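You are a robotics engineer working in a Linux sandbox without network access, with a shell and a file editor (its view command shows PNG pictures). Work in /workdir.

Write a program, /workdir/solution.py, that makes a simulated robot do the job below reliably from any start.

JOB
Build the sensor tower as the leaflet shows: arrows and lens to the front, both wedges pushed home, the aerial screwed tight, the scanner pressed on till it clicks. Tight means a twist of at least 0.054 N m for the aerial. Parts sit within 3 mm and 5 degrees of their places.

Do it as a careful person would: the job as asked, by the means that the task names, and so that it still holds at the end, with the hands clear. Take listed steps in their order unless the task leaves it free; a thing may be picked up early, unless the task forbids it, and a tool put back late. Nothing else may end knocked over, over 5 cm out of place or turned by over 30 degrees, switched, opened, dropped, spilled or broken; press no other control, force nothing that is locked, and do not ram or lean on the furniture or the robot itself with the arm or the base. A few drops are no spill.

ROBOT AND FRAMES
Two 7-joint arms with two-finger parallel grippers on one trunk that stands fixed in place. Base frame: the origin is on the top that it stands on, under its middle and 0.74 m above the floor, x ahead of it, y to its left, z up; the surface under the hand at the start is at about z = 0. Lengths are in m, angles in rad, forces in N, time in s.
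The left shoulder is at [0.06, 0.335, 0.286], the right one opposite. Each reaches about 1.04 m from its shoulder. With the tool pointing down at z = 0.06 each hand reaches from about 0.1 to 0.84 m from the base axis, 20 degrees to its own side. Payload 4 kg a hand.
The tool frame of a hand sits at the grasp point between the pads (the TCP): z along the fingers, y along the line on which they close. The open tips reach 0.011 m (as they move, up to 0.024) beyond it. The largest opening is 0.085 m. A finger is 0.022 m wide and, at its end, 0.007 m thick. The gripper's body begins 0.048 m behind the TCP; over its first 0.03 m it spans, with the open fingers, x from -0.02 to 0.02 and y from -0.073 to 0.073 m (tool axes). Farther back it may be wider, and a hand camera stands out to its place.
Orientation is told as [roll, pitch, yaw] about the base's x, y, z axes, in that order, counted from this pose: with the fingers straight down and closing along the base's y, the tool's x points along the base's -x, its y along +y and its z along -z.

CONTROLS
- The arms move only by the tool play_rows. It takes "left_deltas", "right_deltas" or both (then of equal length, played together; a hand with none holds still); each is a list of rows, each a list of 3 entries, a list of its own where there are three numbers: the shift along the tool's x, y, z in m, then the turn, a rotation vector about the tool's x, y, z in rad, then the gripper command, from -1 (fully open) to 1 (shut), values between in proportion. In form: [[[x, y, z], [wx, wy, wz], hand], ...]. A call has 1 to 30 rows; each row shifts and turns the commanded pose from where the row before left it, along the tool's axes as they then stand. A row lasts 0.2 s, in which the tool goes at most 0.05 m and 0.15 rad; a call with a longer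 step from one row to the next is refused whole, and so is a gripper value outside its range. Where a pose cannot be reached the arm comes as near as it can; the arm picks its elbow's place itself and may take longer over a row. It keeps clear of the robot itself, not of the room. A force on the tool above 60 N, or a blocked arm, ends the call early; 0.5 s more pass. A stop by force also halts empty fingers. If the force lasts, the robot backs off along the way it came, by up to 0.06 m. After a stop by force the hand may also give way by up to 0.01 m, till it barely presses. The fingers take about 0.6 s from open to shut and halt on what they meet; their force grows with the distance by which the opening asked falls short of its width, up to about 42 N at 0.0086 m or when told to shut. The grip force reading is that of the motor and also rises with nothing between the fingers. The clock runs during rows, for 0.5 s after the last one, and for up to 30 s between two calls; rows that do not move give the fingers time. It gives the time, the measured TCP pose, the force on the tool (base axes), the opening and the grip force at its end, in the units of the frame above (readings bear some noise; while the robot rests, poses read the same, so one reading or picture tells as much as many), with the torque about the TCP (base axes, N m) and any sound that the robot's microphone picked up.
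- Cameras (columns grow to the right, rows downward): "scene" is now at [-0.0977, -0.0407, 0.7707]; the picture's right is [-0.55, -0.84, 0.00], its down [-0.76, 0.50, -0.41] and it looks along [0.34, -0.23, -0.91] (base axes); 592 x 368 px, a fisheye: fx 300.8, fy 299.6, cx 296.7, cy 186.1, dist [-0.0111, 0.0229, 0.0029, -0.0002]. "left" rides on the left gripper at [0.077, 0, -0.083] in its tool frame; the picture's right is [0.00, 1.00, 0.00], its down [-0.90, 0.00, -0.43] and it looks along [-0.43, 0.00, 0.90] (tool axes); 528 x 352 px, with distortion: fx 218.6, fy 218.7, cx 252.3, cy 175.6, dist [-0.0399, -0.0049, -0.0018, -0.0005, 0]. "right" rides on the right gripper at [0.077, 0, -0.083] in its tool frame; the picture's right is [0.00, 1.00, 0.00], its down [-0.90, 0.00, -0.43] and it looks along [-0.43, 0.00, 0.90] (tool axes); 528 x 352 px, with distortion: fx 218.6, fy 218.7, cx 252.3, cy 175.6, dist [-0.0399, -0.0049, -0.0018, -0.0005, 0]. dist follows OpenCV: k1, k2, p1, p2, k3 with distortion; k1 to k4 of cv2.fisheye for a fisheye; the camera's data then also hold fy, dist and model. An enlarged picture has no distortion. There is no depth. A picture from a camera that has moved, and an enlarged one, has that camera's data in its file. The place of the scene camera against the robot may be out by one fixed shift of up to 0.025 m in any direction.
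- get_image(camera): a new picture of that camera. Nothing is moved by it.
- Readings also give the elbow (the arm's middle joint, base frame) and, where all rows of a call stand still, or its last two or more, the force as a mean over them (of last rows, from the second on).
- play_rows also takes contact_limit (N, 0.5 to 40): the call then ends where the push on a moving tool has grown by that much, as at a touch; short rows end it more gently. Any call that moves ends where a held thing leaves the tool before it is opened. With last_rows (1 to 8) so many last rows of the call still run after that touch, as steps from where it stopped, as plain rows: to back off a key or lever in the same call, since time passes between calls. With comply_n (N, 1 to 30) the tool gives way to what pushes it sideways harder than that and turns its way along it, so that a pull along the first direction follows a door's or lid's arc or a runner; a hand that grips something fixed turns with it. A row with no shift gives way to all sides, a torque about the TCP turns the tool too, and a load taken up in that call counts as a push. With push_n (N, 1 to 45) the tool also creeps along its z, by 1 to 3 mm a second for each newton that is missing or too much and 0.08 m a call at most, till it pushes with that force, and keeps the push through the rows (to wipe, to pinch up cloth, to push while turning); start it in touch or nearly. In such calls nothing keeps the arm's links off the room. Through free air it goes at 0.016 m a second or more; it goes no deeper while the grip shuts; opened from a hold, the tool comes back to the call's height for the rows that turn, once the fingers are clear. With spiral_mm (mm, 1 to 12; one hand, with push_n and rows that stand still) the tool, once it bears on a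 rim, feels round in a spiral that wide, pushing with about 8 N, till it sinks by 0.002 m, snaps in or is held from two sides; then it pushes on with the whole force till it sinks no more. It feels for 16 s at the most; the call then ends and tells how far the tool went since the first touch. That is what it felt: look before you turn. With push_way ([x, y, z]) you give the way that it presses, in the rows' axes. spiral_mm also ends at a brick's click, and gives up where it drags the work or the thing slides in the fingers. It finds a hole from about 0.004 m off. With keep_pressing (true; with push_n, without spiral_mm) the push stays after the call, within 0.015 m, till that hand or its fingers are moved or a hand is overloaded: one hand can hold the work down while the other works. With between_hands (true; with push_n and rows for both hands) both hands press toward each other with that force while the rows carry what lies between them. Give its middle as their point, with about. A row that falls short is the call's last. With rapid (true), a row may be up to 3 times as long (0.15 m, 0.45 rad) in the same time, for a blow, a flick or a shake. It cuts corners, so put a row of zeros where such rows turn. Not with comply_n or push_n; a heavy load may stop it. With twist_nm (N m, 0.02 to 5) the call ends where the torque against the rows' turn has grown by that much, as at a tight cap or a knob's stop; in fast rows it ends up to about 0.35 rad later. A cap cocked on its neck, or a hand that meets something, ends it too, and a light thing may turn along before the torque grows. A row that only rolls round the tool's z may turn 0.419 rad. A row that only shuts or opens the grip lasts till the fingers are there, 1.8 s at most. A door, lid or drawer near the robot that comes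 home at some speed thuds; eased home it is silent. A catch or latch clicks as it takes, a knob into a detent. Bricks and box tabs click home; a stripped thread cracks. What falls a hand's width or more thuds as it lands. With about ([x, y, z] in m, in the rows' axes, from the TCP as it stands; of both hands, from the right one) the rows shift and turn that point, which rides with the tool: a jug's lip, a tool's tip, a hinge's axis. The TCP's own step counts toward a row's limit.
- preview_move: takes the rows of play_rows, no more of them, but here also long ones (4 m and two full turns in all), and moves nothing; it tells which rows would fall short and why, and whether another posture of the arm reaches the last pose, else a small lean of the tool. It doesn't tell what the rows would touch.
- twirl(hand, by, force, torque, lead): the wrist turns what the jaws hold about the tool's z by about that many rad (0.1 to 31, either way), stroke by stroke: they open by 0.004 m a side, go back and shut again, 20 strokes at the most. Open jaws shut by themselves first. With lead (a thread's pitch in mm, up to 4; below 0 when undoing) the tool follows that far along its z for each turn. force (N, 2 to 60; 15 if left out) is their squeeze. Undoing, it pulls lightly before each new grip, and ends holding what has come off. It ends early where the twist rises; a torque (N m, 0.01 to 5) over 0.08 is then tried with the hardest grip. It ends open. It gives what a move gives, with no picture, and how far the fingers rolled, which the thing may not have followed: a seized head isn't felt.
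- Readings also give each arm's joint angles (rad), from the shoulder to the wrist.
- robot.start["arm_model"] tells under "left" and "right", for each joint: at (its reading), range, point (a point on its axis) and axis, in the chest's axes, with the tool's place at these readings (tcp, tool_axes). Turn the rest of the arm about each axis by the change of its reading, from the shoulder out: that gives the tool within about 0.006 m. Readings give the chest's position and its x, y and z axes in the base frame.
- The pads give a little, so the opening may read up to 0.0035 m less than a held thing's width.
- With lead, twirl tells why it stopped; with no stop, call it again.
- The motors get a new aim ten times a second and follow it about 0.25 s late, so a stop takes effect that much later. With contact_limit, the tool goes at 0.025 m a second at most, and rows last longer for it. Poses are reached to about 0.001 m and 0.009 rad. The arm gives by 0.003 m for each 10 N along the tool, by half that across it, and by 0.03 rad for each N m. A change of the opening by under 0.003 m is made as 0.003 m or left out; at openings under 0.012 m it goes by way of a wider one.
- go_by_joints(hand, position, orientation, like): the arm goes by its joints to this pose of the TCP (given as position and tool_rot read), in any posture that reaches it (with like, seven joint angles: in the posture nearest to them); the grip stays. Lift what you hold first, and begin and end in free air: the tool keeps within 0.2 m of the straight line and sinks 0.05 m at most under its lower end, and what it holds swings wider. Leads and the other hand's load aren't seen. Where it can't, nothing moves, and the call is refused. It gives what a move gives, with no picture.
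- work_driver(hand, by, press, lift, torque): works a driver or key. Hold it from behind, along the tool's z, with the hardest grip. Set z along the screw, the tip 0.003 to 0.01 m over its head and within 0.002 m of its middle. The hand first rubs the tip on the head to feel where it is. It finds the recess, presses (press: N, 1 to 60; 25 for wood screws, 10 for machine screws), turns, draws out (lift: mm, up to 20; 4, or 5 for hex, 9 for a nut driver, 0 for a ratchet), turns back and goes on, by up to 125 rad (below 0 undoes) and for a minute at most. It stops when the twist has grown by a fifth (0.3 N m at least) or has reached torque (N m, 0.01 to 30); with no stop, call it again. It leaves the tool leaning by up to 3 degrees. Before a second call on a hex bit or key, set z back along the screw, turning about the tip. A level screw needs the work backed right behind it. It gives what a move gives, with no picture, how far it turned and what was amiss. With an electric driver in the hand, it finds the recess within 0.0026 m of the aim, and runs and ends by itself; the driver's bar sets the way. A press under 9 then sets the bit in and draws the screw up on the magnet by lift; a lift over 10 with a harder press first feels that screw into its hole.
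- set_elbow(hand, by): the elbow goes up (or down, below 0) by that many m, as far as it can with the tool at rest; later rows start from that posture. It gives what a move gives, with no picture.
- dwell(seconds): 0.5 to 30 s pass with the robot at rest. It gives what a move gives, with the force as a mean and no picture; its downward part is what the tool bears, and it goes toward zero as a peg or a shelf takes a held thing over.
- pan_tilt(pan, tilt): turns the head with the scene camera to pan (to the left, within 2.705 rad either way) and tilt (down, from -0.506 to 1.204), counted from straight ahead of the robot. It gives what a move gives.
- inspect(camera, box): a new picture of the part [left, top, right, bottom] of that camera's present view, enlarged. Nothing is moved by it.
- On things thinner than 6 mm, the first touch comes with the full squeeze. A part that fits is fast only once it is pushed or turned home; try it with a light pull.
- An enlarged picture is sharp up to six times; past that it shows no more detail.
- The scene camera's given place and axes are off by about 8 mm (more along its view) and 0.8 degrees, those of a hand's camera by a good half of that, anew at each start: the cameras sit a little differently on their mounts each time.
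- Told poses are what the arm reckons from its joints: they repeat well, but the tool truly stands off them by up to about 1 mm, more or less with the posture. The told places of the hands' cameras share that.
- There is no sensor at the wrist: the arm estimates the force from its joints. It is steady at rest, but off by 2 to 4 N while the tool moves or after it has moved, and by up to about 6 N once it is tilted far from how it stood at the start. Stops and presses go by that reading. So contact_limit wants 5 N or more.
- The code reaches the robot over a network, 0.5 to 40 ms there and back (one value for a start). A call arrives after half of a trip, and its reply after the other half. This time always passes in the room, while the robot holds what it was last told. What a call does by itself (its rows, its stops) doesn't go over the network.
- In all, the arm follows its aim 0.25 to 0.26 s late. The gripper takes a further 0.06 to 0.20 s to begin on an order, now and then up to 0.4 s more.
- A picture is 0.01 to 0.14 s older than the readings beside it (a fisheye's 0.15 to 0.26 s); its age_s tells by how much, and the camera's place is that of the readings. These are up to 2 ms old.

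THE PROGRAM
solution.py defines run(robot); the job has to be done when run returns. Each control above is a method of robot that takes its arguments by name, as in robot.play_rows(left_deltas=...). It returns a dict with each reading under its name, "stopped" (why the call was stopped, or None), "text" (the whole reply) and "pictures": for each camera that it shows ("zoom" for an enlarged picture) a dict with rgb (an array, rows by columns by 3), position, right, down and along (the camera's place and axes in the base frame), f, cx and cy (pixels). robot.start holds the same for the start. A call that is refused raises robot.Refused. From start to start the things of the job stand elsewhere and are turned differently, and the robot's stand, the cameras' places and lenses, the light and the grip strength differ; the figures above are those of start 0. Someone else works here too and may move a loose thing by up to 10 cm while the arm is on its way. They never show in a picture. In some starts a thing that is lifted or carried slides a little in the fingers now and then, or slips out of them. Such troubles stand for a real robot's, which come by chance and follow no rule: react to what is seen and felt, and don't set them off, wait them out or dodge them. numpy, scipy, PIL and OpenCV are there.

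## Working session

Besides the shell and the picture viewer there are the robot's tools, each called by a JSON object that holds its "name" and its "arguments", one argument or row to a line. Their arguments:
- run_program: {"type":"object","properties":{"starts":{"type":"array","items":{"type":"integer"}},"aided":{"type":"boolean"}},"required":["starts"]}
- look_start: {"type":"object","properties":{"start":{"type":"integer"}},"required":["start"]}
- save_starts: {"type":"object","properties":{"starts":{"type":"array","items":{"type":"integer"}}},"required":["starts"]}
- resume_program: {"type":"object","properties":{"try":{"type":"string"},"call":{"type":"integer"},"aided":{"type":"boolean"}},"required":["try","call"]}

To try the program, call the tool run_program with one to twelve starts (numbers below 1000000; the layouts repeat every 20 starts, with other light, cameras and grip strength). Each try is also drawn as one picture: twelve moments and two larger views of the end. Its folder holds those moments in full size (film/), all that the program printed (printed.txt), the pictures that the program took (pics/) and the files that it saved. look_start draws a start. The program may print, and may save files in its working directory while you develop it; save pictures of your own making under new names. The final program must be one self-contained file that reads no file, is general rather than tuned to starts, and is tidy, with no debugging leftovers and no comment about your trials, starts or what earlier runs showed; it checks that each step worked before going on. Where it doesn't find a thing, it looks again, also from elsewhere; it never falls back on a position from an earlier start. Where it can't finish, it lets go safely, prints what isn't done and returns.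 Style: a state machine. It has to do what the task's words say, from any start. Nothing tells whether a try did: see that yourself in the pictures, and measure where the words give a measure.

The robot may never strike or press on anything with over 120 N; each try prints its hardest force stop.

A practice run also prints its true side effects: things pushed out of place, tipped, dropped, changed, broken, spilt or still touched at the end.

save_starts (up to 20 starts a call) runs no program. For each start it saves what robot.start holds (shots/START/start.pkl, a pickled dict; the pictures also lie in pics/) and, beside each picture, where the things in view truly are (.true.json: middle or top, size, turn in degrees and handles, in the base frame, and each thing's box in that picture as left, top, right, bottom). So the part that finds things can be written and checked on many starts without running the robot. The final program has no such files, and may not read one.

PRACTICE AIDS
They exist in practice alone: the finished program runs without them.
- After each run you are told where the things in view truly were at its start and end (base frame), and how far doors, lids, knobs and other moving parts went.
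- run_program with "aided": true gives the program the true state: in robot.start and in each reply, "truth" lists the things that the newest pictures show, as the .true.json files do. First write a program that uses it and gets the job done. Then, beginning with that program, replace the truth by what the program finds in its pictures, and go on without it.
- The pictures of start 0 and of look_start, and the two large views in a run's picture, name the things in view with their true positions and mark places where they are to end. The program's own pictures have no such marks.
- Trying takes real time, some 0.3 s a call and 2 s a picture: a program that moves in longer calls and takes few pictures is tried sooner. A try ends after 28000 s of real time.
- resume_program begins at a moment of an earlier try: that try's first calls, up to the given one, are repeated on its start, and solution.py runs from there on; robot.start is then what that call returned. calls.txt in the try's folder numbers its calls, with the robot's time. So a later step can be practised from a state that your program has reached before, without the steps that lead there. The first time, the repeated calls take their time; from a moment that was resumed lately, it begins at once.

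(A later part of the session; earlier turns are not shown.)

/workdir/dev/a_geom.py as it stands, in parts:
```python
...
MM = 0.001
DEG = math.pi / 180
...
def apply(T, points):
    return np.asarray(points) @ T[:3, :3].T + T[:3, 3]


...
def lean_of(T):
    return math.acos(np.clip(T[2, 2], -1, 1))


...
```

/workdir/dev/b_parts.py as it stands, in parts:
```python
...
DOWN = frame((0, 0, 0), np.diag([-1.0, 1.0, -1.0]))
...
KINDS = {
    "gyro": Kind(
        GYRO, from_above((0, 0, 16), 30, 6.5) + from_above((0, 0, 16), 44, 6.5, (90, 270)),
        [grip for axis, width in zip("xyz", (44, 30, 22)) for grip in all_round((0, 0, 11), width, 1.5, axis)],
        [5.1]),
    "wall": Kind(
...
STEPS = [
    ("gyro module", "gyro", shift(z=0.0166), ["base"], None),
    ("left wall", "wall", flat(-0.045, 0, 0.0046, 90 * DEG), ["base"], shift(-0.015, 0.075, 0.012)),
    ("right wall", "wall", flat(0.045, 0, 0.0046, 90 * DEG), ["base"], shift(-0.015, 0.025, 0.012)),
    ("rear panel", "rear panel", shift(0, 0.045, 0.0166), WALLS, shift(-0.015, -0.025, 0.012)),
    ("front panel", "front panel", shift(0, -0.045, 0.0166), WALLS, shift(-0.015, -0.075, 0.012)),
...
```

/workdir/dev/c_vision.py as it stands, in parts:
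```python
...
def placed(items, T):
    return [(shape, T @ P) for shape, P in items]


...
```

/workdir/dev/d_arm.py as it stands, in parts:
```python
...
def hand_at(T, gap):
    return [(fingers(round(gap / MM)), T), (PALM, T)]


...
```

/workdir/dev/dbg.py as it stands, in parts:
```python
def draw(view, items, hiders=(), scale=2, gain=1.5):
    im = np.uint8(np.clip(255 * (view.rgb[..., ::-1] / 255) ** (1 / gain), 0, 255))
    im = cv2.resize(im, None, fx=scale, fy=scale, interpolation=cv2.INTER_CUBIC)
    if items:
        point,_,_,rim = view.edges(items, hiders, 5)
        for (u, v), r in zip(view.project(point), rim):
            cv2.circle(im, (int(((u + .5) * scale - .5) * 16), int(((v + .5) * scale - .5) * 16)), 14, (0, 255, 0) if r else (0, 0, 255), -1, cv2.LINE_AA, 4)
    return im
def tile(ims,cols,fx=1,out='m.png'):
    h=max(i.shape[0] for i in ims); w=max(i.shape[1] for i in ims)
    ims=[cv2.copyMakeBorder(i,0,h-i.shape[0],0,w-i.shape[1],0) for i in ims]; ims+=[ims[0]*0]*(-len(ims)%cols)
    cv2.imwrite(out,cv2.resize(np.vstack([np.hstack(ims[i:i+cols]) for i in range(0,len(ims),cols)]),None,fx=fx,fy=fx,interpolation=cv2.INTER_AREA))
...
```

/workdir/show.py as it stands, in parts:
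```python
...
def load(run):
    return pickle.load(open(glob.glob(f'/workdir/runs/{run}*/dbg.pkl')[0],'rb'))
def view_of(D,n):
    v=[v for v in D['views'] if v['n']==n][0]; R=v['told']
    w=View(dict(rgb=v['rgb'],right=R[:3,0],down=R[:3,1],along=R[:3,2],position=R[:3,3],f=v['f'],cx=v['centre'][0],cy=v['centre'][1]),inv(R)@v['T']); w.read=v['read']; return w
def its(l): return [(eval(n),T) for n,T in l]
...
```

```bash
cd /workdir; cat > t21.py <<'EOF'
exec(open('show.py').read().split("if __name__")[0])
NAME={'gyro module':'gyro module','left wall':'tabbed side wall','right wall':'tabbed side wall','rear panel':'windowed rear panel','front panel':'notched front panel','camera':'camera','roof':'roof plate','left wedge':'wedge','right wedge':'wedge','aerial':'aerial','scanner':'laser scanner'}
SH={s[0]:KINDS[s[1]].shape for s in STEPS}
def truth_of(D,n,name,near):
    v=[v for v in D['views'] if v['n']==n][0]
    c=[t for t in v['truth'] if t['name']==NAME[name]]
    return min(c,key=lambda t:np.linalg.norm(np.array(t['centre'])-near)) if c else None
if __name__=='__main__':
  for run in sys.argv[1:]:
    D=load(run); print(run)
    for h in D['held']:
        sh=SH[h['name']]; T=h['tool']@h['hold']; c=apply(T,sh.middle)
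        t=truth_of(D,h['n'],h['name'],c)
        if not t: print(h['n'],h['name'],'no truth'); continue
        d=(np.array(t['centre'])-c)@h['tool'][:3,:3]/MM
        foot=apply(T,sh.a)[:,2].min()
        print(f"{h['n']:4d} {h['name']:12s} truth-prior in tool {np.round(d,1)} tilt true {t['tilt']} prior {lean_of(T)/DEG:.1f} dfoot {(t['foot_top_z'][0]-foot)/MM:.1f} toollean {lean_of(h['tool']@DOWN)/DEG:.0f}")
EOF
python t21.py 022_start6 022_start7 022_start8 022_start9
```

```text
022_start6
  48 gyro module  truth-prior in tool [ 2.7 -0.5 -0.6] tilt true 0 prior 0.1 dfoot -0.9 toollean 12
  52 gyro module  truth-prior in tool [ 1.9  0.1 -0.3] tilt true 1 prior 0.3 dfoot -1.0 toollean 11
  69 left wall    truth-prior in tool [ 1.  -0.1 -0.4] tilt true 0 prior 0.2 dfoot -0.1 toollean 0
  73 left wall    truth-prior in tool [ 0.9 -0.1 -0.5] tilt true 1 prior 0.3 dfoot 0.0 toollean 1
  91 right wall   truth-prior in tool [ 1.  -0.4  0.1] tilt true 0 prior 0.3 dfoot 0.3 toollean 0
  95 right wall   truth-prior in tool [ 0.7  0.4 -0.6] tilt true 1 prior 0.4 dfoot 0.2 toollean 1
 113 rear panel   truth-prior in tool [ 1.1 -0.6 -0.6] tilt true 0 prior 0.5 dfoot -0.1 toollean 1
 117 rear panel   truth-prior in tool [ 0.5 -0.6  0.7] tilt true 0 prior 0.2 dfoot -0.5 toollean 0
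 136 front panel  truth-prior in tool [-0.5  0.1  0.2] tilt true 0 prior 0.2 dfoot -0.0 toollean 0
 140 front panel  truth-prior in tool [-0.7 -0.7  1.3] tilt true 0 prior 0.2 dfoot -1.2 toollean 0
 160 camera       truth-prior in tool [-0.2  0.2  0.4] tilt true 0 prior 0.2 dfoot -1.0 toollean 0
 164 camera       truth-prior in tool [-0.2 -0.4  1.4] tilt true 0 prior 0.4 dfoot -0.9 toollean 0
 183 roof         truth-prior in tool [-0.2  1.  -0.1] tilt true 0 prior 0.6 dfoot 0.2 toollean 1
 187 roof         truth-prior in tool [0.4 0.1 0.3] tilt true 0 prior 0.6 dfoot -0.1 toollean 1
 205 left wedge   truth-prior in tool [ 1.1 -1.1 -0.5] tilt true 0 prior 0.4 dfoot 0.8 toollean 12
 209 left wedge   truth-prior in tool [ 0.6 -0.7  0.8] tilt true 0 prior 0.3 dfoot -1.6 toollean 12
 213 left wedge   truth-prior in tool [ 1.  -0.3  0.9] tilt true 0 prior 0.3 dfoot -1.6 toollean 12
 216 left wedge   truth-prior in tool [ 1.  -0.3  1.2] tilt true 1 prior 0.2 dfoot -0.9 toollean 11
 241 right wedge  truth-prior in tool [0.4 0.9 0. ] tilt true 0 prior 0.3 dfoot 0.0 toollean 0
022_start7
  48 gyro module  truth-prior in tool [ 1.  -0.  -0.4] tilt true 0 prior 0.2 dfoot 0.5 toollean 0
  52 gyro module  truth-prior in tool [ 1.  -0.6 -0.4] tilt true 1 prior 0.1 dfoot 0.5 toollean 1
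  70 left wall    truth-prior in tool [ 0.7 -0.  -0.9] tilt true 0 prior 0.2 dfoot 0.3 toollean 0
  74 left wall    truth-prior in tool [ 0.  -0.3 -0.2] tilt true 0 prior 0.2 dfoot 0.6 toollean 0
  92 right wall   truth-prior in tool [ 0.2  0.1 -0.7] tilt true 0 prior 0.3 dfoot 1.1 toollean 0
  96 right wall   truth-prior in tool [ 0.1 -0.1 -0.5] tilt true 0 prior 0.2 dfoot 0.9 toollean 0
 113 rear panel   truth-prior in tool [-0.9 -0.  -0.1] tilt true 0 prior 0.1 dfoot 0.2 toollean 0
 117 rear panel   truth-prior in tool [-0.1  0.1 -0. ] tilt true 0 prior 0.2 dfoot 0.2 toollean 0
 136 front panel  truth-prior in tool [-1.   0.9  0.1] tilt true 0 prior 0.1 dfoot 1.0 toollean 0
 140 front panel  truth-prior in tool [-0.  -0.5  1.1] tilt true 0 prior 0.1 dfoot -1.0 toollean 0
 159 camera       truth-prior in tool [-0.2 -0.2 -0.8] tilt true 0 prior 0.0 dfoot 0.1 toollean 0
 163 camera       truth-prior in tool [0.4 0.2 0.7] tilt true 0 prior 0.4 dfoot -0.3 toollean 0
 181 roof         truth-prior in tool [-0.   0.7 -0.2] tilt true 0 prior 0.2 dfoot -0.3 toollean 0
 185 roof         truth-prior in tool [ 0.1 -0.3  0.3] tilt true 0 prior 0.2 dfoot -0.7 toollean 0
 204 left wedge   truth-prior in tool [ 1.2 -0.2 -0.7] tilt true 0 prior 0.1 dfoot 0.8 toollean 0
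 208 left wedge   truth-prior in tool [ 0.2 -0.6  0.6] tilt true 0 prior 0.5 dfoot -0.5 toollean 1
 212 left wedge   truth-prior in tool [ 0.3 -1.   0.3] tilt true 0 prior 0.3 dfoot -0.3 toollean 0
 215 left wedge   truth-prior in tool [ 0.6 -0.   0.5] tilt true 1 prior 0.6 dfoot -1.4 toollean 1
 238 right wedge  truth-prior in tool [ 0.9 -0.1 -0.9] tilt true 1 prior 0.2 dfoot -0.1 toollean 0
 242 right wedge  truth-prior in tool [ 0.3 -0.1 -0. ] tilt true 0 prior 0.3 dfoot 0.1 toollean 1
 246 right wedge  truth-prior in tool [ 1.1 -0.5 -0.3] tilt true 0 prior 0.1 dfoot -0.7 toollean 1
 249 right wedge  truth-prior in tool [ 0.5 -0.1  0.1] tilt true 2 prior 0.3 dfoot -0.0 toollean 2
 272 aerial       truth-prior in tool [ 1.2 -0.5 -0.3] tilt true 1 prior 0.3 dfoot 0.8 toollean 0
 276 aerial       truth-prior in tool [ 0.8 -1.5 -2.7] tilt true 1 prior 0.4 dfoot 2.2 toollean 1
 280 aerial       truth-prior in tool [ 0.9 -1.3 -2.8] tilt true 1 prior 0.2 dfoot 2.3 toollean 1
022_start8
  51 gyro module  truth-prior in tool [ 1.6 -1.2 -0.9] tilt true 1 prior 0.2 dfoot 0.0 toollean 0
  55 gyro module  truth-prior in tool [ 1.2 -1.3  0.7] tilt true 1 prior 0.3 dfoot -0.6 toollean 1
  73 left wall    truth-prior in tool [-0.5 -0.7 -0. ] tilt true 0 prior 0.2 dfoot 0.4 toollean 0
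  77 left wall    truth-prior in tool [-0.9 -0.  -0.4] tilt true 0 prior 0.2 dfoot -0.2 toollean 0
  95 right wall   truth-prior in tool [-0.2 -0.4 -0.2] tilt true 0 prior 0.3 dfoot 0.6 toollean 0
  99 right wall   truth-prior in tool [-0.2 -1.1 -0.6] tilt true 0 prior 0.3 dfoot 0.1 toollean 0
 117 rear panel   truth-prior in tool [ 0.7 -0.5  0.2] tilt true 1 prior 0.3 dfoot 0.0 toollean 0
 121 rear panel   truth-prior in tool [ 0.9 -0.9  0.1] tilt true 1 prior 0.4 dfoot 0.1 toollean 0
 141 front panel  truth-prior in tool [ 1.8 -0.3  0.6] tilt true 0 prior 0.2 dfoot 0.5 toollean 0
 145 front panel  truth-prior in tool [0.8 0.2 0. ] tilt true 0 prior 0.2 dfoot 0.1 toollean 0
 165 camera       truth-prior in tool [ 0.7 -0.9  0.7] tilt true 0 prior 0.1 dfoot -0.3 toollean 0
 169 camera       truth-prior in tool [ 0.3  0.2 -0.2] tilt true 0 prior 0.2 dfoot -0.5 toollean 0
 193 roof         truth-prior in tool [ 1.1 -0.2  0.6] tilt true 0 prior 0.3 dfoot 0.2 toollean 0
 197 roof         truth-prior in tool [1.  0.2 0.6] tilt true 0 prior 0.4 dfoot 0.2 toollean 0
 216 left wedge   truth-prior in tool [ 0.7  0.6 -0.4] tilt true 0 prior 0.2 dfoot 0.4 toollean 0
 220 left wedge   truth-prior in tool [ 0.6  0.6 -0.3] tilt true 1 prior 0.3 dfoot 0.4 toollean 0
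 224 left wedge   truth-prior in tool [ 1.3  0.8 -1.8] tilt true 3 prior 0.1 dfoot 0.7 toollean 3
 227 left wedge   truth-prior in tool [ 1.1  1.2 -1.5] tilt true 2 prior 0.6 dfoot 1.7 toollean 2
 270 left wedge   truth-prior in tool [ 1.1 -0.5  2.5] tilt true 0 prior 0.6 dfoot -2.3 toollean 1
 273 left wedge   truth-prior in tool [ 0.4 -0.8  1.4] tilt true 2 prior 0.1 dfoot -2.3 toollean 3
 276 left wedge   truth-prior in tool [-0.1 -0.7  1.5] tilt true 2 prior 0.4 dfoot -1.4 toollean 2
 300 right wedge  truth-prior in tool [ 1.9 -1.1 -0. ] tilt true 0 prior 0.4 dfoot 0.1 toollean 0
 304 right wedge  truth-prior in tool [0.9 0.1 0.9] tilt true 3 prior 0.2 dfoot -1.9 toollean 3
 308 right wedge  truth-prior in tool [ 0.9 -0.5  0.6] tilt true 3 prior 0.2 dfoot -1.6 toollean 3
 311 right wedge  truth-prior in tool [0.3 0.  1.7] tilt true 4 prior 0.2 dfoot -2.6 toollean 3
022_start9
  48 gyro module  truth-prior in tool [ 1.6  0.6 -1.4] tilt true 1 prior 0.2 dfoot 1.5 toollean 0
  52 gyro module  truth-prior in tool [2.  1.4 0.5] tilt true 1 prior 0.1 dfoot -0.4 toollean 1
  71 left wall    truth-prior in tool [ 0.4  0.2 -1. ] tilt true 0 prior 0.2 dfoot 0.4 toollean 0
  75 left wall    truth-prior in tool [-0.1 -1.3 -0.1] tilt true 0 prior 0.3 dfoot 0.5 toollean 0
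  93 right wall   truth-prior in tool [ 0.6 -0.  -0.6] tilt true 1 prior 0.3 dfoot -0.0 toollean 0
  97 right wall   truth-prior in tool [ 0.4 -0.9 -0.3] tilt true 1 prior 0.3 dfoot 0.7 toollean 0
 114 rear panel   truth-prior in tool [ 0.7  0.1 -0.1] tilt true 0 prior 0.2 dfoot 0.2 toollean 0
 118 rear panel   truth-prior in tool [ 0.7 -0.3 -2.4] tilt true 0 prior 0.1 dfoot 2.4 toollean 0
 138 front panel  truth-prior in tool [ 1.   0.  -0.5] tilt true 0 prior 0.4 dfoot 0.2 toollean 24
 142 front panel  truth-prior in tool [ 0.1 -0.7 -0.4] tilt true 0 prior 0.3 dfoot 0.5 toollean 24
 161 camera       truth-prior in tool [1.9 0.9 0.3] tilt true 0 prior 0.2 dfoot 0.1 toollean 0
 165 camera       truth-prior in tool [ 1.  -0.1  0.3] tilt true 1 prior 0.3 dfoot -0.9 toollean 1
 183 roof         truth-prior in tool [0.2 0.4 0.4] tilt true 1 prior 0.4 dfoot -0.6 toollean 0
 187 roof         truth-prior in tool [ 0.4 -0.3  0.4] tilt true 0 prior 0.0 dfoot -1.1 toollean 0
 206 left wedge   truth-prior in tool [ 2.7 -0.   0.3] tilt true 0 prior 0.1 dfoot -0.3 toollean 0
 210 left wedge   truth-prior in tool [ 2.1 -0.6 -0.5] tilt true 2 prior 0.3 dfoot -0.5 toollean 2
 214 left wedge   truth-prior in tool [2.3 0.  0.3] tilt true 2 prior 0.2 dfoot -1.3 toollean 2
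 217 left wedge   truth-prior in tool [ 2.5 -0.3  0.5] tilt true 2 prior 0.4 dfoot -0.5 toollean 2
 241 right wedge  truth-prior in tool [ 2.2  0.4 -0.3] tilt true 0 prior 0.1 dfoot 0.4 toollean 0
 245 right wedge  truth-prior in tool [ 2.2 -0.6 -0.3] tilt true 1 prior 0.4 dfoot 0.3 toollean 0
 249 right wedge  truth-prior in tool [ 2.1 -0.6 -0.5] tilt true 1 prior 0.3 dfoot 0.5 toollean 0
 252 right wedge  truth-prior in tool [ 1.3 -0.1 -0.4] tilt true 0 prior 0.3 dfoot 0.5 toollean 0
 275 aerial       truth-prior in tool [ 0.4  0.4 -0.7] tilt true 0 prior 0.4 dfoot 0.2 toollean 1
 279 aerial       truth-prior in tool [ 0.7 -0.1  0.3] tilt true 0 prior 0.2 dfoot 0.2 toollean 1
 283 aerial       truth-prior in tool [0.4 0.1 0.5] tilt true 0 prior 0.3 dfoot 0.1 toollean 1
 304 scanner      truth-prior in tool [-0.6  0.4  1.3] tilt true 0 prior 0.2 dfoot -0.6 toollean 24
 308 scanner      truth-prior in tool [-1.   0.8  0.9] tilt true 0 prior 0.4 dfoot -1.0 toollean 24
 312 scanner      truth-prior in tool [-0.8  1.   1.8] tilt true 0 prior 0.2 dfoot -1.0 toollean 24
 345 aerial       truth-prior in tool [ 3.4 -0.6  0.4] tilt true 0 prior 2.1 dfoot 0.4 toollean 2
 348 aerial       truth-prior in tool [ 3.4 -1.5 -1.3] tilt true 0 prior 2.2 dfoot 2.2 toollean 2
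```

```bash
cd /workdir; python t21.py 022_start10 022_start11 022_start12 022_start13 | awk '{print}' | cut -c1-110
```

```text
022_start10
  48 gyro module  truth-prior in tool [ 1.4  0.2 -0.5] tilt true 0 prior 0.3 dfoot 0.6 toollean 0
  52 gyro module  truth-prior in tool [ 0.8 -0.8  0.2] tilt true 0 prior 0.2 dfoot -0.1 toollean 0
  70 left wall    truth-prior in tool [ 1.  -0.9  2.9] tilt true 0 prior 0.1 dfoot -2.5 toollean 0
  74 left wall    truth-prior in tool [ 0.8 -1.5 -0.6] tilt true 0 prior 0.3 dfoot 0.1 toollean 0
  92 right wall   truth-prior in tool [ 0.5 -0.9  0.4] tilt true 0 prior 0.2 dfoot 0.1 toollean 0
  96 right wall   truth-prior in tool [ 0.7 -1.6  0.4] tilt true 0 prior 0.2 dfoot 0.1 toollean 0
 114 rear panel   truth-prior in tool [ 1.4 -0.3  0.2] tilt true 1 prior 0.0 dfoot -0.2 toollean 0
 118 rear panel   truth-prior in tool [ 1.1 -0.2  0.2] tilt true 0 prior 0.0 dfoot -0.2 toollean 0
 138 front panel  truth-prior in tool [-1.3  0.4  0.1] tilt true 1 prior 0.1 dfoot -0.1 toollean 0
 142 front panel  truth-prior in tool [-0.6 -1.3  0.8] tilt true 1 prior 0.3 dfoot -0.5 toollean 0
 162 camera       truth-prior in tool [1.5 0.6 0.2] tilt true 0 prior 0.2 dfoot -0.8 toollean 0
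 166 camera       truth-prior in tool [ 1.  -1.   0.6] tilt true 0 prior 0.3 dfoot -1.1 toollean 0
 205 roof         truth-prior in tool [-0.7 -0.2  0.2] tilt true 1 prior 0.4 dfoot -0.2 toollean 0
 209 roof         truth-prior in tool [-0.5 -0.9  0.4] tilt true 0 prior 0.3 dfoot 0.4 toollean 0
 227 left wedge   truth-prior in tool [ 0.4 -0.4 -0.8] tilt true 0 prior 0.1 dfoot -0.2 toollean 0
 231 left wedge   truth-prior in tool [ 0.2 -1.2  0.3] tilt true 0 prior 0.4 dfoot -0.2 toollean 1
 235 left wedge   truth-prior in tool [ 0.6 -1.  -0.4] tilt true 0 prior 0.4 dfoot 0.5 toollean 0
 238 left wedge   truth-prior in tool [-0.3 -1.5  0.2] tilt true 2 prior 0.4 dfoot -1.1 toollean 2
 261 right wedge  truth-prior in tool [ 2.  -0.4 -0.6] tilt true 0 prior 0.3 dfoot 0.7 toollean 0
 265 right wedge  truth-prior in tool [ 1.4 -0.5  0.6] tilt true 0 prior 0.3 dfoot -0.5 toollean 0
 269 right wedge  truth-prior in tool [ 1.1 -0.1  0.5] tilt true 0 prior 0.3 dfoot -0.5 toollean 0
 272 right wedge  truth-prior in tool [ 1.  -0.5  0.4] tilt true 2 prior 0.3 dfoot -0.4 toollean 1
 296 aerial       truth-prior in tool [-0.3  0.1  0.5] tilt true 1 prior 0.1 dfoot -0.0 toollean 0
 300 aerial       truth-prior in tool [-0.5 -1.   0.1] tilt true 1 prior 0.2 dfoot 0.4 toollean 0
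 304 aerial       truth-prior in tool [-0.7 -0.7 -0.3] tilt true 1 prior 0.3 dfoot -0.2 toollean 0
022_start11
  48 gyro module  truth-prior in tool [ 1.6 -0.3 -0.1] tilt true 0 prior 0.2 dfoot 0.2 toollean 0
  52 gyro module  truth-prior in tool [1.8 0.5 0.2] tilt true 0 prior 0.0 dfoot -0.1 toollean 0
  70 left wall    truth-prior in tool [ 0.9 -1.1 -0.3] tilt true 0 prior 0.2 dfoot -0.3 toollean 0
  74 left wall    truth-prior in tool [ 0.4  0.1 -0.2] tilt true 0 prior 0.2 dfoot -0.3 toollean 0
  92 right wall   truth-prior in tool [-0.1 -0.8 -0.5] tilt true 0 prior 0.2 dfoot -0.1 toollean 0
  96 right wall   truth-prior in tool [ 0.9 -0.6  0.2] tilt true 0 prior 0.2 dfoot -0.7 toollean 0
 114 rear panel   truth-prior in tool [ 1.6 -0.3 -0.2] tilt true 0 prior 0.2 dfoot 0.3 toollean 0
 118 rear panel   truth-prior in tool [ 1.3 -0.2  0.4] tilt true 0 prior 0.1 dfoot -0.4 toollean 0
 137 front panel  truth-prior in tool [1.1 0.  0.2] tilt true 0 prior 0.3 dfoot 0.0 toollean 0
 141 front panel  truth-prior in tool [ 1.  -0.2 -0.6] tilt true 0 prior 0.2 dfoot 0.8 toollean 0
 161 camera       truth-prior in tool [1.7 0.1 0.4] tilt true 1 prior 0.3 dfoot 0.0 toollean 0
 165 camera       truth-prior in tool [-0.1 -0.2  0.6] tilt true 2 prior 0.1 dfoot -1.2 toollean 2
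 183 roof         truth-prior in tool [-0.2 -0.1 -0.4] tilt true 0 prior 0.0 dfoot -0.2 toollean 0
 187 roof         truth-prior in tool [-0.4 -0.2 -0.4] tilt true 0 prior 0.2 dfoot 0.0 toollean 0
 205 left wedge   truth-prior in tool [ 1.6  0.4 -0.2] tilt true 0 prior 0.2 dfoot 0.2 toollean 0
 209 left wedge   truth-prior in tool [ 1.3 -0.7  0.9] tilt true 3 prior 0.2 dfoot -1.9 toollean 3
 213 left wedge   truth-prior in tool [ 0.3 -0.4  1.1] tilt true 3 prior 0.1 dfoot -2.1 toollean 3
 216 left wedge   truth-prior in tool [ 0.9 -0.8  0.2] tilt true 3 prior 0.1 dfoot -2.2 toollean 3
 239 right wedge  truth-prior in tool [ 1.8  0.2 -0.7] tilt true 0 prior 0.1 dfoot -0.3 toollean 30
 255 right wedge  truth-prior in tool [ 0.9 -0.3 -0.1] tilt true 0 prior 0.3 dfoot 0.2 toollean 0
 259 right wedge  truth-prior in tool [0.8 0.8 0.6] tilt true 0 prior 0.4 dfoot -0.5 toollean 0
 263 right wedge  truth-prior in tool [0.5 0.2 0.5] tilt true 1 prior 0.1 dfoot -0.5 toollean 0
 266 right wedge  truth-prior in tool [ 0.1 -0.   0.1] tilt true 2 prior 0.2 dfoot -1.0 toollean 1
 289 aerial       truth-prior in tool [ 0.3 -0.2  0.7] tilt true 1 prior 0.1 dfoot -0.1 toollean 0
 293 aerial       truth-prior in tool [1.  1.4 1.5] tilt true 0 prior 0.2 dfoot -1.0 toollean 0
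 297 aerial       truth-prior in tool [0.2 0.6 0.9] tilt true 0 prior 0.1 dfoot -0.4 toollean 1
 317 scanner      truth-prior in tool [-0.3  0.4  0.1] tilt true 0 prior 0.2 dfoot -0.7 toollean 0
 321 scanner      truth-prior in tool [0.3 0.4 0.4] tilt true 0 prior 0.5 dfoot -0.9 toollean 0
 325 scanner      truth-prior in tool [0.7 0.3 0.6] tilt true 0 prior 0.4 dfoot -0.1 toollean 0
022_start12
  48 gyro module  truth-prior in tool [ 0.3 -1.7 -0.6] tilt true 0 prior 0.1 dfoot 0.7 toollean 0
  52 gyro module  truth-prior in tool [ 0.7 -0.7 -0.2] tilt true 1 prior 0.2 dfoot -0.7 toollean 1
  56 gyro module  truth-prior in tool [ 0.6 -0.1  0.5] tilt true 1 prior 0.3 dfoot -0.4 toollean 1
  60 gyro module  truth-prior in tool [ 0.5 -0.7 -0.1] tilt true 1 prior 0.8 dfoot -0.5 toollean 2
  78 left wall    truth-prior in tool [ 1.2 -0.9 -0.9] tilt true 0 prior 0.5 dfoot 0.5 toollean 0
  82 left wall    truth-prior in tool [-0.   0.1 -0.9] tilt true 1 prior 0.4 dfoot 0.4 toollean 0
  86 left wall    truth-prior in tool [ 0.4 -0.8 -1.6] tilt true 1 prior 0.4 dfoot 0.2 toollean 0
 104 right wall   truth-prior in tool [-0.3 -0.6  0.3] tilt true 0 prior 0.2 dfoot 0.2 toollean 0
 108 right wall   truth-prior in tool [-0.3  0.  -0.5] tilt true 1 prior 0.6 dfoot 0.0 toollean 1
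 112 right wall   truth-prior in tool [ 0.2 -0.  -0.2] tilt true 0 prior 0.7 dfoot 0.7 toollean 1
 130 rear panel   truth-prior in tool [ 1.8 -1.6  0.7] tilt true 0 prior 0.4 dfoot -0.4 toollean 0
 134 rear panel   truth-prior in tool [ 2.  -0.3 -0.7] tilt true 0 prior 0.5 dfoot 1.2 toollean 0
 154 front panel  truth-prior in tool [-0.3 -0.2  0.8] tilt true 0 prior 0.4 dfoot -0.5 toollean 0
 158 front panel  truth-prior in tool [-0.4 -0.1  0.5] tilt true 0 prior 0.3 dfoot -0.2 toollean 0
 178 camera       truth-prior in tool [ 1.1 -0.2 -0.4] tilt true 0 prior 0.2 dfoot -0.2 toollean 0
 182 camera       truth-prior in tool [-0.1  0.9 -0.1] tilt true 0 prior 0.4 dfoot -0.4 toollean 0
 200 roof         truth-prior in tool [-1.  -0.3 -0.8] tilt true 0 prior 0.4 dfoot 0.6 toollean 0
 204 roof         truth-prior in tool [-1.1  0.5 -0.7] tilt true 0 prior 0.4 dfoot 0.6 toollean 0
 221 left wedge   truth-prior in tool [ 1.1 -1.1 -0.1] tilt true 0 prior 0.5 dfoot 0.2 toollean 1
 225 left wedge   truth-prior in tool [ 1.1 -0.4  0.6] tilt true 0 prior 0.7 dfoot -0.5 toollean 1
 229 left wedge   truth-prior in tool [ 1.4 -0.8  0.9] tilt true 0 prior 0.8 dfoot -0.7 toollean 1
 232 left wedge   truth-prior in tool [ 1.4 -0.7  1. ] tilt true 1 prior 0.4 dfoot -1.0 toollean 1
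 256 right wedge  truth-prior in tool [ 1.8 -0.2 -0.3] tilt true 0 prior 0.3 dfoot 0.4 toollean 0
 260 right wedge  truth-prior in tool [ 2.1 -0.3 -1.5] tilt true 2 prior 0.3 dfoot 0.5 toollean 2
 264 right wedge  truth-prior in tool [ 2.5 -0.1 -1.3] tilt true 2 prior 0.3 dfoot 1.3 toollean 2
 267 right wedge  truth-prior in tool [ 1.9 -0.  -1.8] tilt true 2 prior 0.7 dfoot 0.9 toollean 2
 290 aerial       truth-prior in tool [1.3 0.  0.6] tilt true 0 prior 0.3 dfoot -0.1 toollean 0
 294 aerial       truth-prior in tool [0.7 0.1 0.3] tilt true 0 prior 0.5 dfoot -0.7 toollean 0
 298 aerial       truth-prior in tool [0.9 0.  0.6] tilt true 0 prior 0.3 dfoot -0.1 toollean 0
 318 scanner      truth-prior in tool [ 0.9 -0.5 -0.5] tilt true 0 prior 0.3 dfoot -0.1 toollean 0
 322 scanner      truth-prior in tool [ 0.8 -0.3 -0.1] tilt true 1 prior 0.3 dfoot 0.5 toollean 1
 326 scanner      truth-prior in tool [ 0.1  0.1 -0.1] tilt true 1 prior 0.3 dfoot 0.5 toollean 1
022_start13
  48 gyro module  truth-prior in tool [2.3 0.4 0.1] tilt true 1 prior 0.0 dfoot -0.1 toollean 0
  52 gyro module  truth-prior in tool [2.6 0.1 0.4] tilt true 1 prior 0.1 dfoot -0.3 toollean 0
  71 left wall    truth-prior in tool [ 0.  -0.2 -0.2] tilt true 0 prior 0.4 dfoot -0.2 toollean 0
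  75 left wall    truth-prior in tool [-0.3  0.6 -0.7] tilt true 0 prior 0.4 dfoot 0.3 toollean 0
  93 right wall   truth-prior in tool [-0.4  0.1 -0.5] tilt true 0 prior 0.1 dfoot -0.0 toollean 0
```

```bash
cd /workdir; cat > t22.py <<'EOF'
exec(open('t21.py').read().split("if __name__")[0].replace("exec(open('show.py').read().split(\"","#")) if False else None
exec(open('show.py').read().split("if __name__")[0])
SH={s[0]:KINDS[s[1]].shape for s in STEPS}
ims=[]
for a in sys.argv[1:]:
    run,n=a.split(':'); n=int(n); D=load(run); h=[h for h in D['held'] if h['n']==n][0]
    v=view_of(D,n); T=h['tool']@h['hold']
    for it in ([],[(SH[h['name']],T)]):
        im=draw(v,it,its(h['hiders']),scale=3,gain=1.6); c=im.shape[1]//2
        ims.append(im[:,c-220:c+220].copy())
tile(ims,4,0.8)
EOF
python t22.py 022_start6:241 022_start11:205 022_start8:300 022_start9:206
```

```text
(no output)
```

View /workdir/m.png

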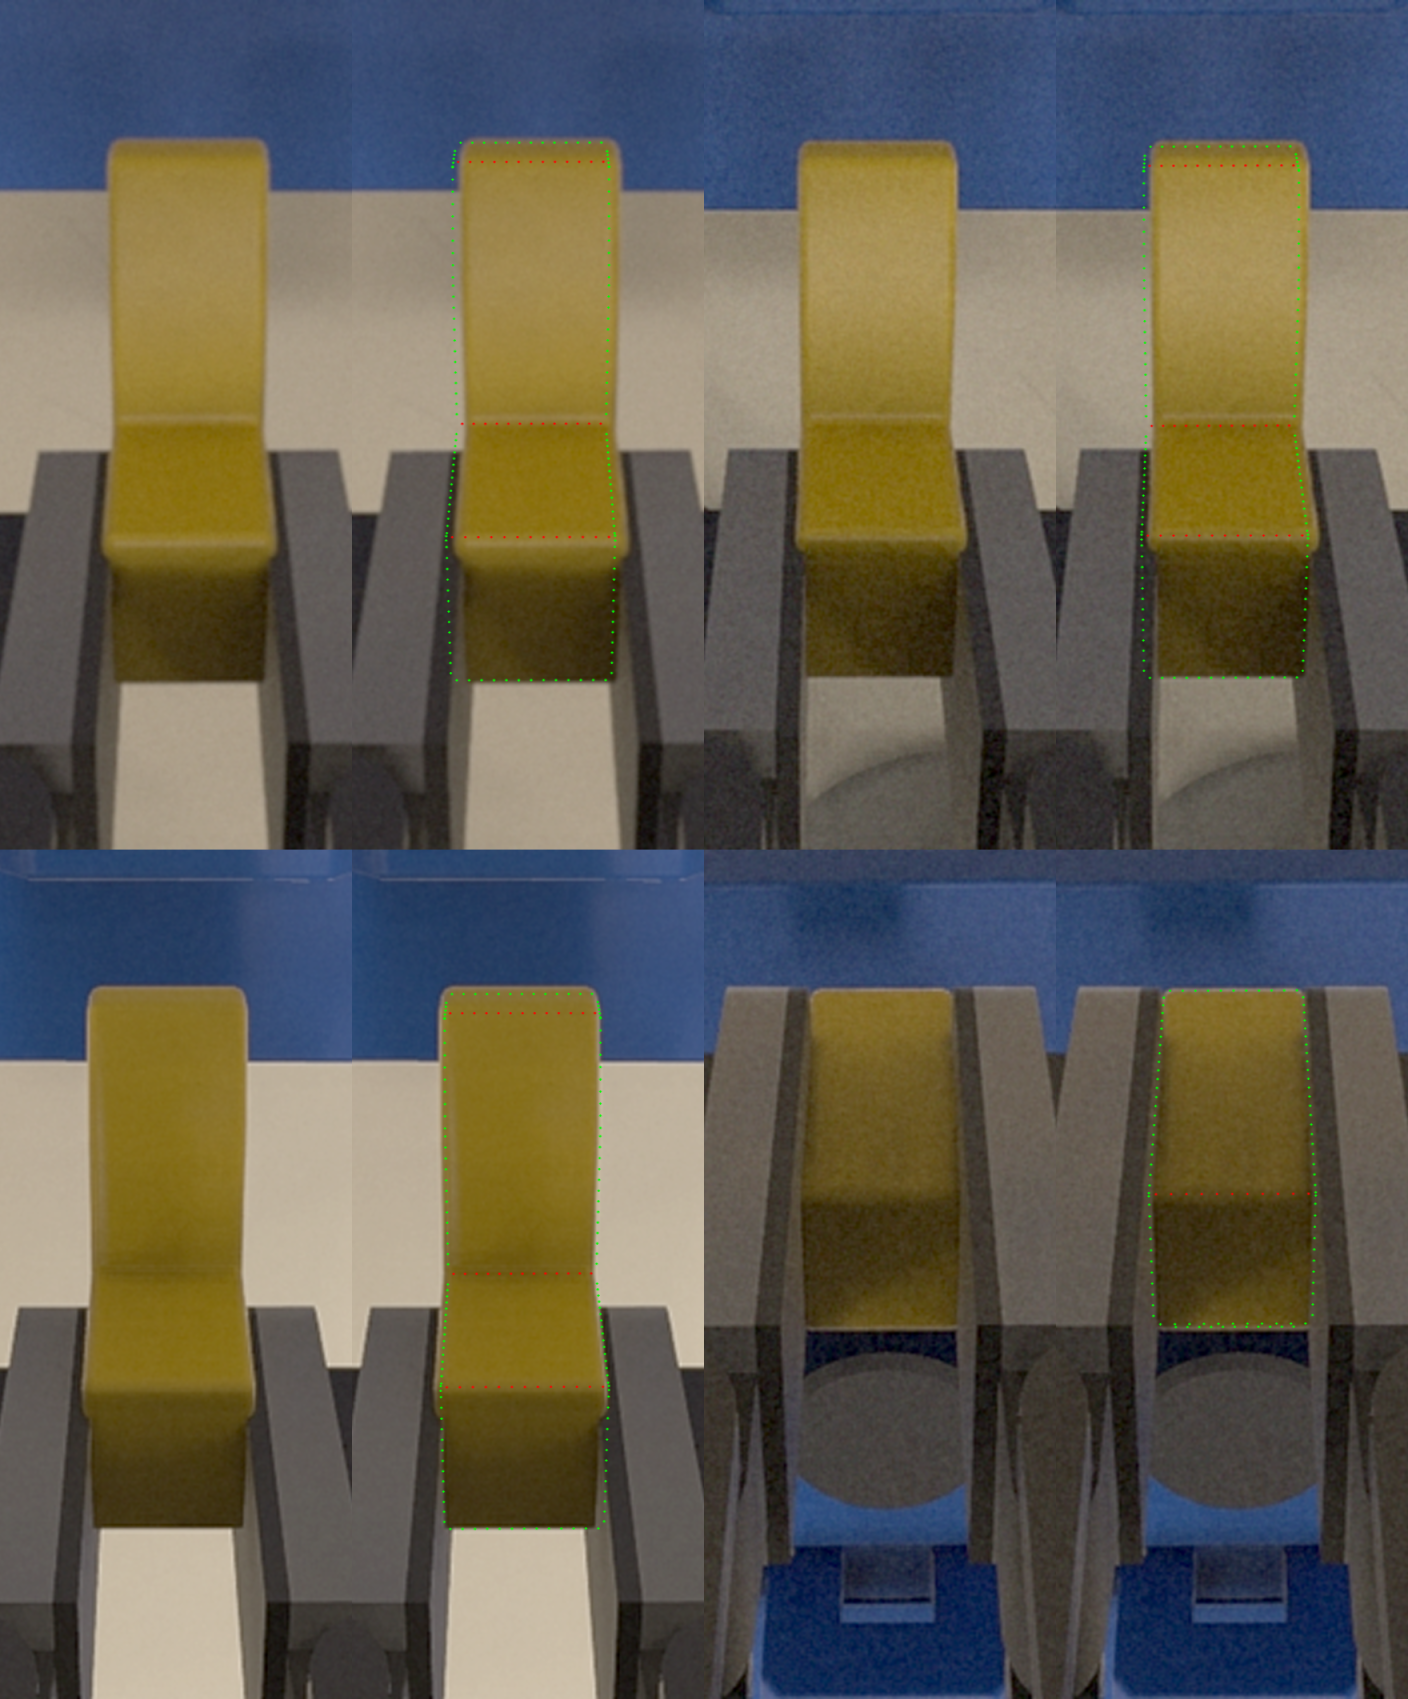

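```bash
cd /workdir; grep -n -B42 -A1 -m1 '!!' runs/022_start7/notes.txt | cut -c1-330; echo; grep -n -B32 -A12 "doesn't go over" runs/022_start10/notes.txt | cut -c1-250
```

```text
679-      error [-0.27  0.02  0.05 -0.11 -0.17  0.03]
680-== carry aerial call 270 t=453.8
681-      #271 t=456.6 go_by_joints right   p=[ 315.4 -131.5  192.8] F=[-1.8, 2.9, 0.8] gap=0.0116 gf=39.5   
682-== lower aerial call 271 t=456.6
683-      #272 view right f=376
684-      guess 0.58 [ 0.03  0.6   0.    0.05  0.03 -0.  ]
685-      guess 0.67 [-0.1   0.6   2.29  0.11 -0.42 -0.  ]
686-      guess 0.68 [-0.29  0.57  0.98  0.14  1.27 -0.01]
687-   held 0.67 [-0.1   0.6   2.29  0.11 -0.42 -0.  ]
688-      #273 view right f=459
689-   tower 1.72 [-0.57 -0.43  0.32  0.05 -0.05 -0.04]
690-   mates 0.95 [ 0.05  0.09 -0.08  0.05  0.07  0.12]
691-      #274 t=457.9 play_rows right 1  p=[ 315.2 -130.5  194.8] F=[-2.0, 0.1, 0.6] gap=0.0116 gf=39.8   
692-      error [ 0.43  0.11  0.19  0.16  0.15 -0.1 ]
693-      #275 t=459.7 play_rows right 6 {'contact_limit': 7} p=[ 314.5 -130.1  168.7] F=[-0.3, 0.2, 2.2] gap=0.0116 gf=40.0   
694-      error [-0.27 -0.27 -0.14  0.11  0.15 -0.1 ]
695-      #276 view right f=388
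696-      guess 0.64 [-0.02 -0.23 -0.    0.17 -0.04 -0.  ]
697-      guess 0.63 [ 0.03 -0.22 -0.59  0.16  0.05 -0.  ]
698-      guess 0.67 [ 0.14 -0.23 -1.97  0.17  1.71 -0.02]
699-   held 0.64 [-0.02 -0.23 -0.    0.17 -0.04 -0.  ]
700-      #277 view right f=394
701-   tower 1.69 [-0.13  0.27 -0.04 -0.    0.   -0.02]
702-   mates 0.97 [-0.01  0.13 -0.11  0.01  0.06  0.17]
703-      #278 t=461.0 play_rows right 1  p=[ 315.4 -129.6  169. ] F=[-0.8, 0.2, 1.6] gap=0.0116 gf=40.4   
704-      error [ 0.27 -0.79 -0.52 -0.11  0.15 -0.07]
705-== screw_on aerial call 278 t=461.0
706-      #279 t=464.4 play_rows right 19 {'contact_limit': 6} p=[ 315.6 -130.1  160.3] F=[-1.5, 0.8, 1.9] gap=0.0116 gf=40.6 ['stopped in row 14 (right hand): the force on the tool changed by as much as was asked; the commanded pose now ']  
707-   advanced 5.4 [-0.49  0.38  5.42  0.27 -0.06  0.07]
708-      #280 view right f=389
709-      guess 0.67 [-0.03 -0.03 -0.02  0.   -0.01 -0.  ]
710-      guess 0.67 [-0.04 -0.04  0.01  0.   -0.13 -0.  ]
711-      guess 0.72 [-0.32 -0.02 -1.37  0.03  2.12 -0.  ]
712-   held 0.67 [-0.03 -0.03 -0.02  0.   -0.01 -0.  ]
713-      #281 view right f=367
714-   tower 1.5 [ 0.12  0.03  0.26  0.05  0.09 -0.12]
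715-   mates 0.95 [0.07 0.17 0.05 0.03 0.05 0.16]
716-      #282 t=488.4 twirl right  {'by': 28.0, 'force': 20, 'torque': 0.08, 'lead': 1.0} p=[ 314.2 -128.3  157.6] F=[1.3, 0.4, 1.3] gap=0.0 gf=32.0 ['fingers rolled: 3.491', 'strokes: 2', 'stopped: the grip shut on nothing'] [('fingers rolled', 3.491), ('strokes', 2)] 
717-      #283 t=490.5 twirl right  {'by': 28.0, 'force': 20, 'torque': 0.08, 'lead': 1.0} p=[ 314.2 -128.3  157.6] F=[1.0, 0.4, 1.3] gap=0.0 gf=31.6 ['fingers rolled: 0.0', 'strokes: 0', 'stopped: the jaws are shut, and hold nothing'] [('fingers rolled', 0.0), ('strokes', 0)] 
718-      #284 t=492.5 twirl right  {'by': 28.0, 'force': 20, 'torque': 0.08, 'lead': 1.0} p=[ 314.2 -128.3  157.6] F=[1.2, 0.4, 1.1] gap=0.0 gf=32.0 ['fingers rolled: 0.0', 'strokes: 0', 'stopped: the jaws are shut, and hold nothing'] [('fingers rolled', 0.0), ('strokes', 0)] 
719-      #285 t=494.5 twirl right  {'by': 28.0, 'force': 20, 'torque': 0.08, 'lead': 1.0} p=[ 314.2 -128.3  157.6] F=[1.3, 0.4, 1.0] gap=0.0 gf=32.0 ['fingers rolled: 0.0', 'strokes: 0', 'stopped: the jaws are shut, and hold nothing'] [('fingers rolled', 0.0), ('strokes', 0)] 
720-      #286 t=496.5 twirl right  {'by': 28.0, 'force': 20, 'torque': 0.08, 'lead': 1.0} p=[ 314.2 -128.3  157.6] F=[1.2, 0.4, 1.1] gap=0.0 gf=31.6 ['fingers rolled: 0.0', 'strokes: 0', 'stopped: the jaws are shut, and hold nothing'] [('fingers rolled', 0.0), ('strokes', 0)] 
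721:!! the aerial doesn't get tight
722-      truth tower base [0.269, -0.074, 0.011] -90.0 0 [0.0, 0.022]

745-      guess 0.61 [-0.01  0.92 -0.02  0.14  0.01 -0.01]
746-      guess 0.61 [ 0.02  0.9  -0.08  0.17 -0.02 -0.01]
747-      guess 0.59 [ 0.22  0.89 -0.42  0.18 -0.05 -0.01]
748-   held 0.61 [-0.01  0.92 -0.02  0.14  0.01 -0.01]
749-      #297 view left f=240
750-   tower 1.69 [ 0.49  0.31 -0.39  0.09  0.12  0.08]
751-   mates 0.89 [0.12 0.23 0.08 0.02 0.02 0.02]
752-      #298 t=516.5 play_rows left 1  p=[282.  135.8 192.8] F=[1.8, 2.5, 0.8] gap=0.012 gf=39.6   
753-      error [ 0.85 -0.1   0.02  0.13  0.1  -0.08]
754-      #299 t=518.2 play_rows left 6 {'contact_limit': 7} p=[282.5 136.7 165.8] F=[0.6, 0.8, 0.2] gap=0.012 gf=40.1   
755-      error [-0.13  0.23  0.24  0.01  0.1  -0.08]
756-      #300 view left f=375
757-      guess 0.59 [-0.   -0.09  0.01  0.12 -0.02 -0.02]
758-      guess 0.6 [-0.27 -0.07  1.25  0.1  -0.68 -0.01]
759-      guess 0.61 [-0.82 -0.05  2.4   0.05 -1.63 -0.01]
760-   held 0.59 [-0.   -0.09  0.01  0.12 -0.02 -0.02]
761-      #301 view left f=221
762-   tower 1.74 [-0.05 -0.17 -0.16 -0.06  0.05  0.05]
763-   mates 0.98 [ 0.07  0.11 -0.06 -0.01  0.03  0.01]
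764-      #302 t=519.5 play_rows left 1  p=[282.5 136.7 165.9] F=[0.8, 1.0, 0.3] gap=0.012 gf=40.1   
765-      error [-0.08  0.21 -0.25  0.14  0.11 -0.05]
766-== screw_on aerial call 302 t=519.5
767-      #303 t=522.1 play_rows left 19 {'contact_limit': 6} p=[282.9 136.4 161. ] F=[1.3, 1.2, 0.5] gap=0.012 gf=39.7 ['stopped in row 10 (left hand): the force on the tool changed by as much as was asked; the commanded pose now l']  
768-   advanced 8.9 [-0.29 -0.18  8.95 -0.01  0.03  0.05]
769-      #304 view left f=375
770-      guess 0.59 [-0.01 -0.05  0.    0.09 -0.01 -0.01]
771-      guess 0.62 [ 0.06 -0.03 -0.36  0.08  0.22 -0.02]
772-      guess 0.62 [-1.28  0.09  2.79 -0.02 -0.89 -0.01]
773-   held 0.59 [-0.01 -0.05  0.    0.09 -0.01 -0.01]
774-      #305 view left f=218
775-   tower 1.63 [-0.01  0.25  0.08  0.   -0.01  0.02]
776-   mates 0.98 [ 0.07  0.11 -0.04  0.01  0.02  0.01]
777:!! the aerial doesn't go over its stud
778-      truth tower base [0.327, 0.079, 0.011] 87.0 0 [0.0, 0.022]
779-      truth tabbed side wall [0.329, 0.124, 0.063] 177.0 0 [0.005, 0.121]
780-      truth tabbed side wall [0.325, 0.035, 0.063] 177.0 0 [0.005, 0.121]
781-      truth notched front panel [0.371, 0.078, 0.052] -93.0 0 [0.017, 0.086]
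782-      truth windowed rear panel [0.282, 0.082, 0.052] -93.0 0 [0.017, 0.086]
783-      truth roof plate [0.326, 0.08, 0.099] 87.0 0 [0.087, 0.111]
784-      truth wedge [0.324, 0.032, 0.112] -93.0 0 [0.099, 0.125]
785-      truth wedge [0.329, 0.127, 0.112] 87.0 0 [0.099, 0.125]
786-      truth laser scanner [0.164, 0.207, 0.024] -1.0 0 [0.0, 0.047]
787-      truth aerial [0.283, 0.137, 0.154] 133.0 1 [0.111, 0.196]
788-      truth panel holder [0.356, 0.297, 0.017] -90.0 0 [0.0, 0.034]
789-      truth leaflet [0.58, 0.094, 0.133] -88.0 0 [0.0, 0.265]
```

```bash
cd /workdir; cat > t23.py <<'EOF'
exec(open('show.py').read().split("if __name__")[0])
SH={s[0]:KINDS[s[1]].shape for s in STEPS}
ims=[]
for a in sys.argv[1:]:
    run,n=a.split(':'); n=int(n); D=load(run); h=[h for h in D['held'] if h['n']==n][0]
    v=view_of(D,n); T=h['tool']@h['hold']
    F=[f for f in D['fits'] if f['n']==n+1][-1]
    for it in ([],[(SH[h['name']],T)]+placed(its(F['items']),F['T'])):
        im=draw(v,it,hand_at(h['tool'],h['gap']),scale=3,gain=2.2); c=im.shape[1]//2
        ims.append(im[:,c-200:c+200].copy())
tile(ims,4,0.85)
EOF
python t23.py 022_start10:300 022_start10:304 022_start7:276 022_start7:280
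```

```text
(no output)
```

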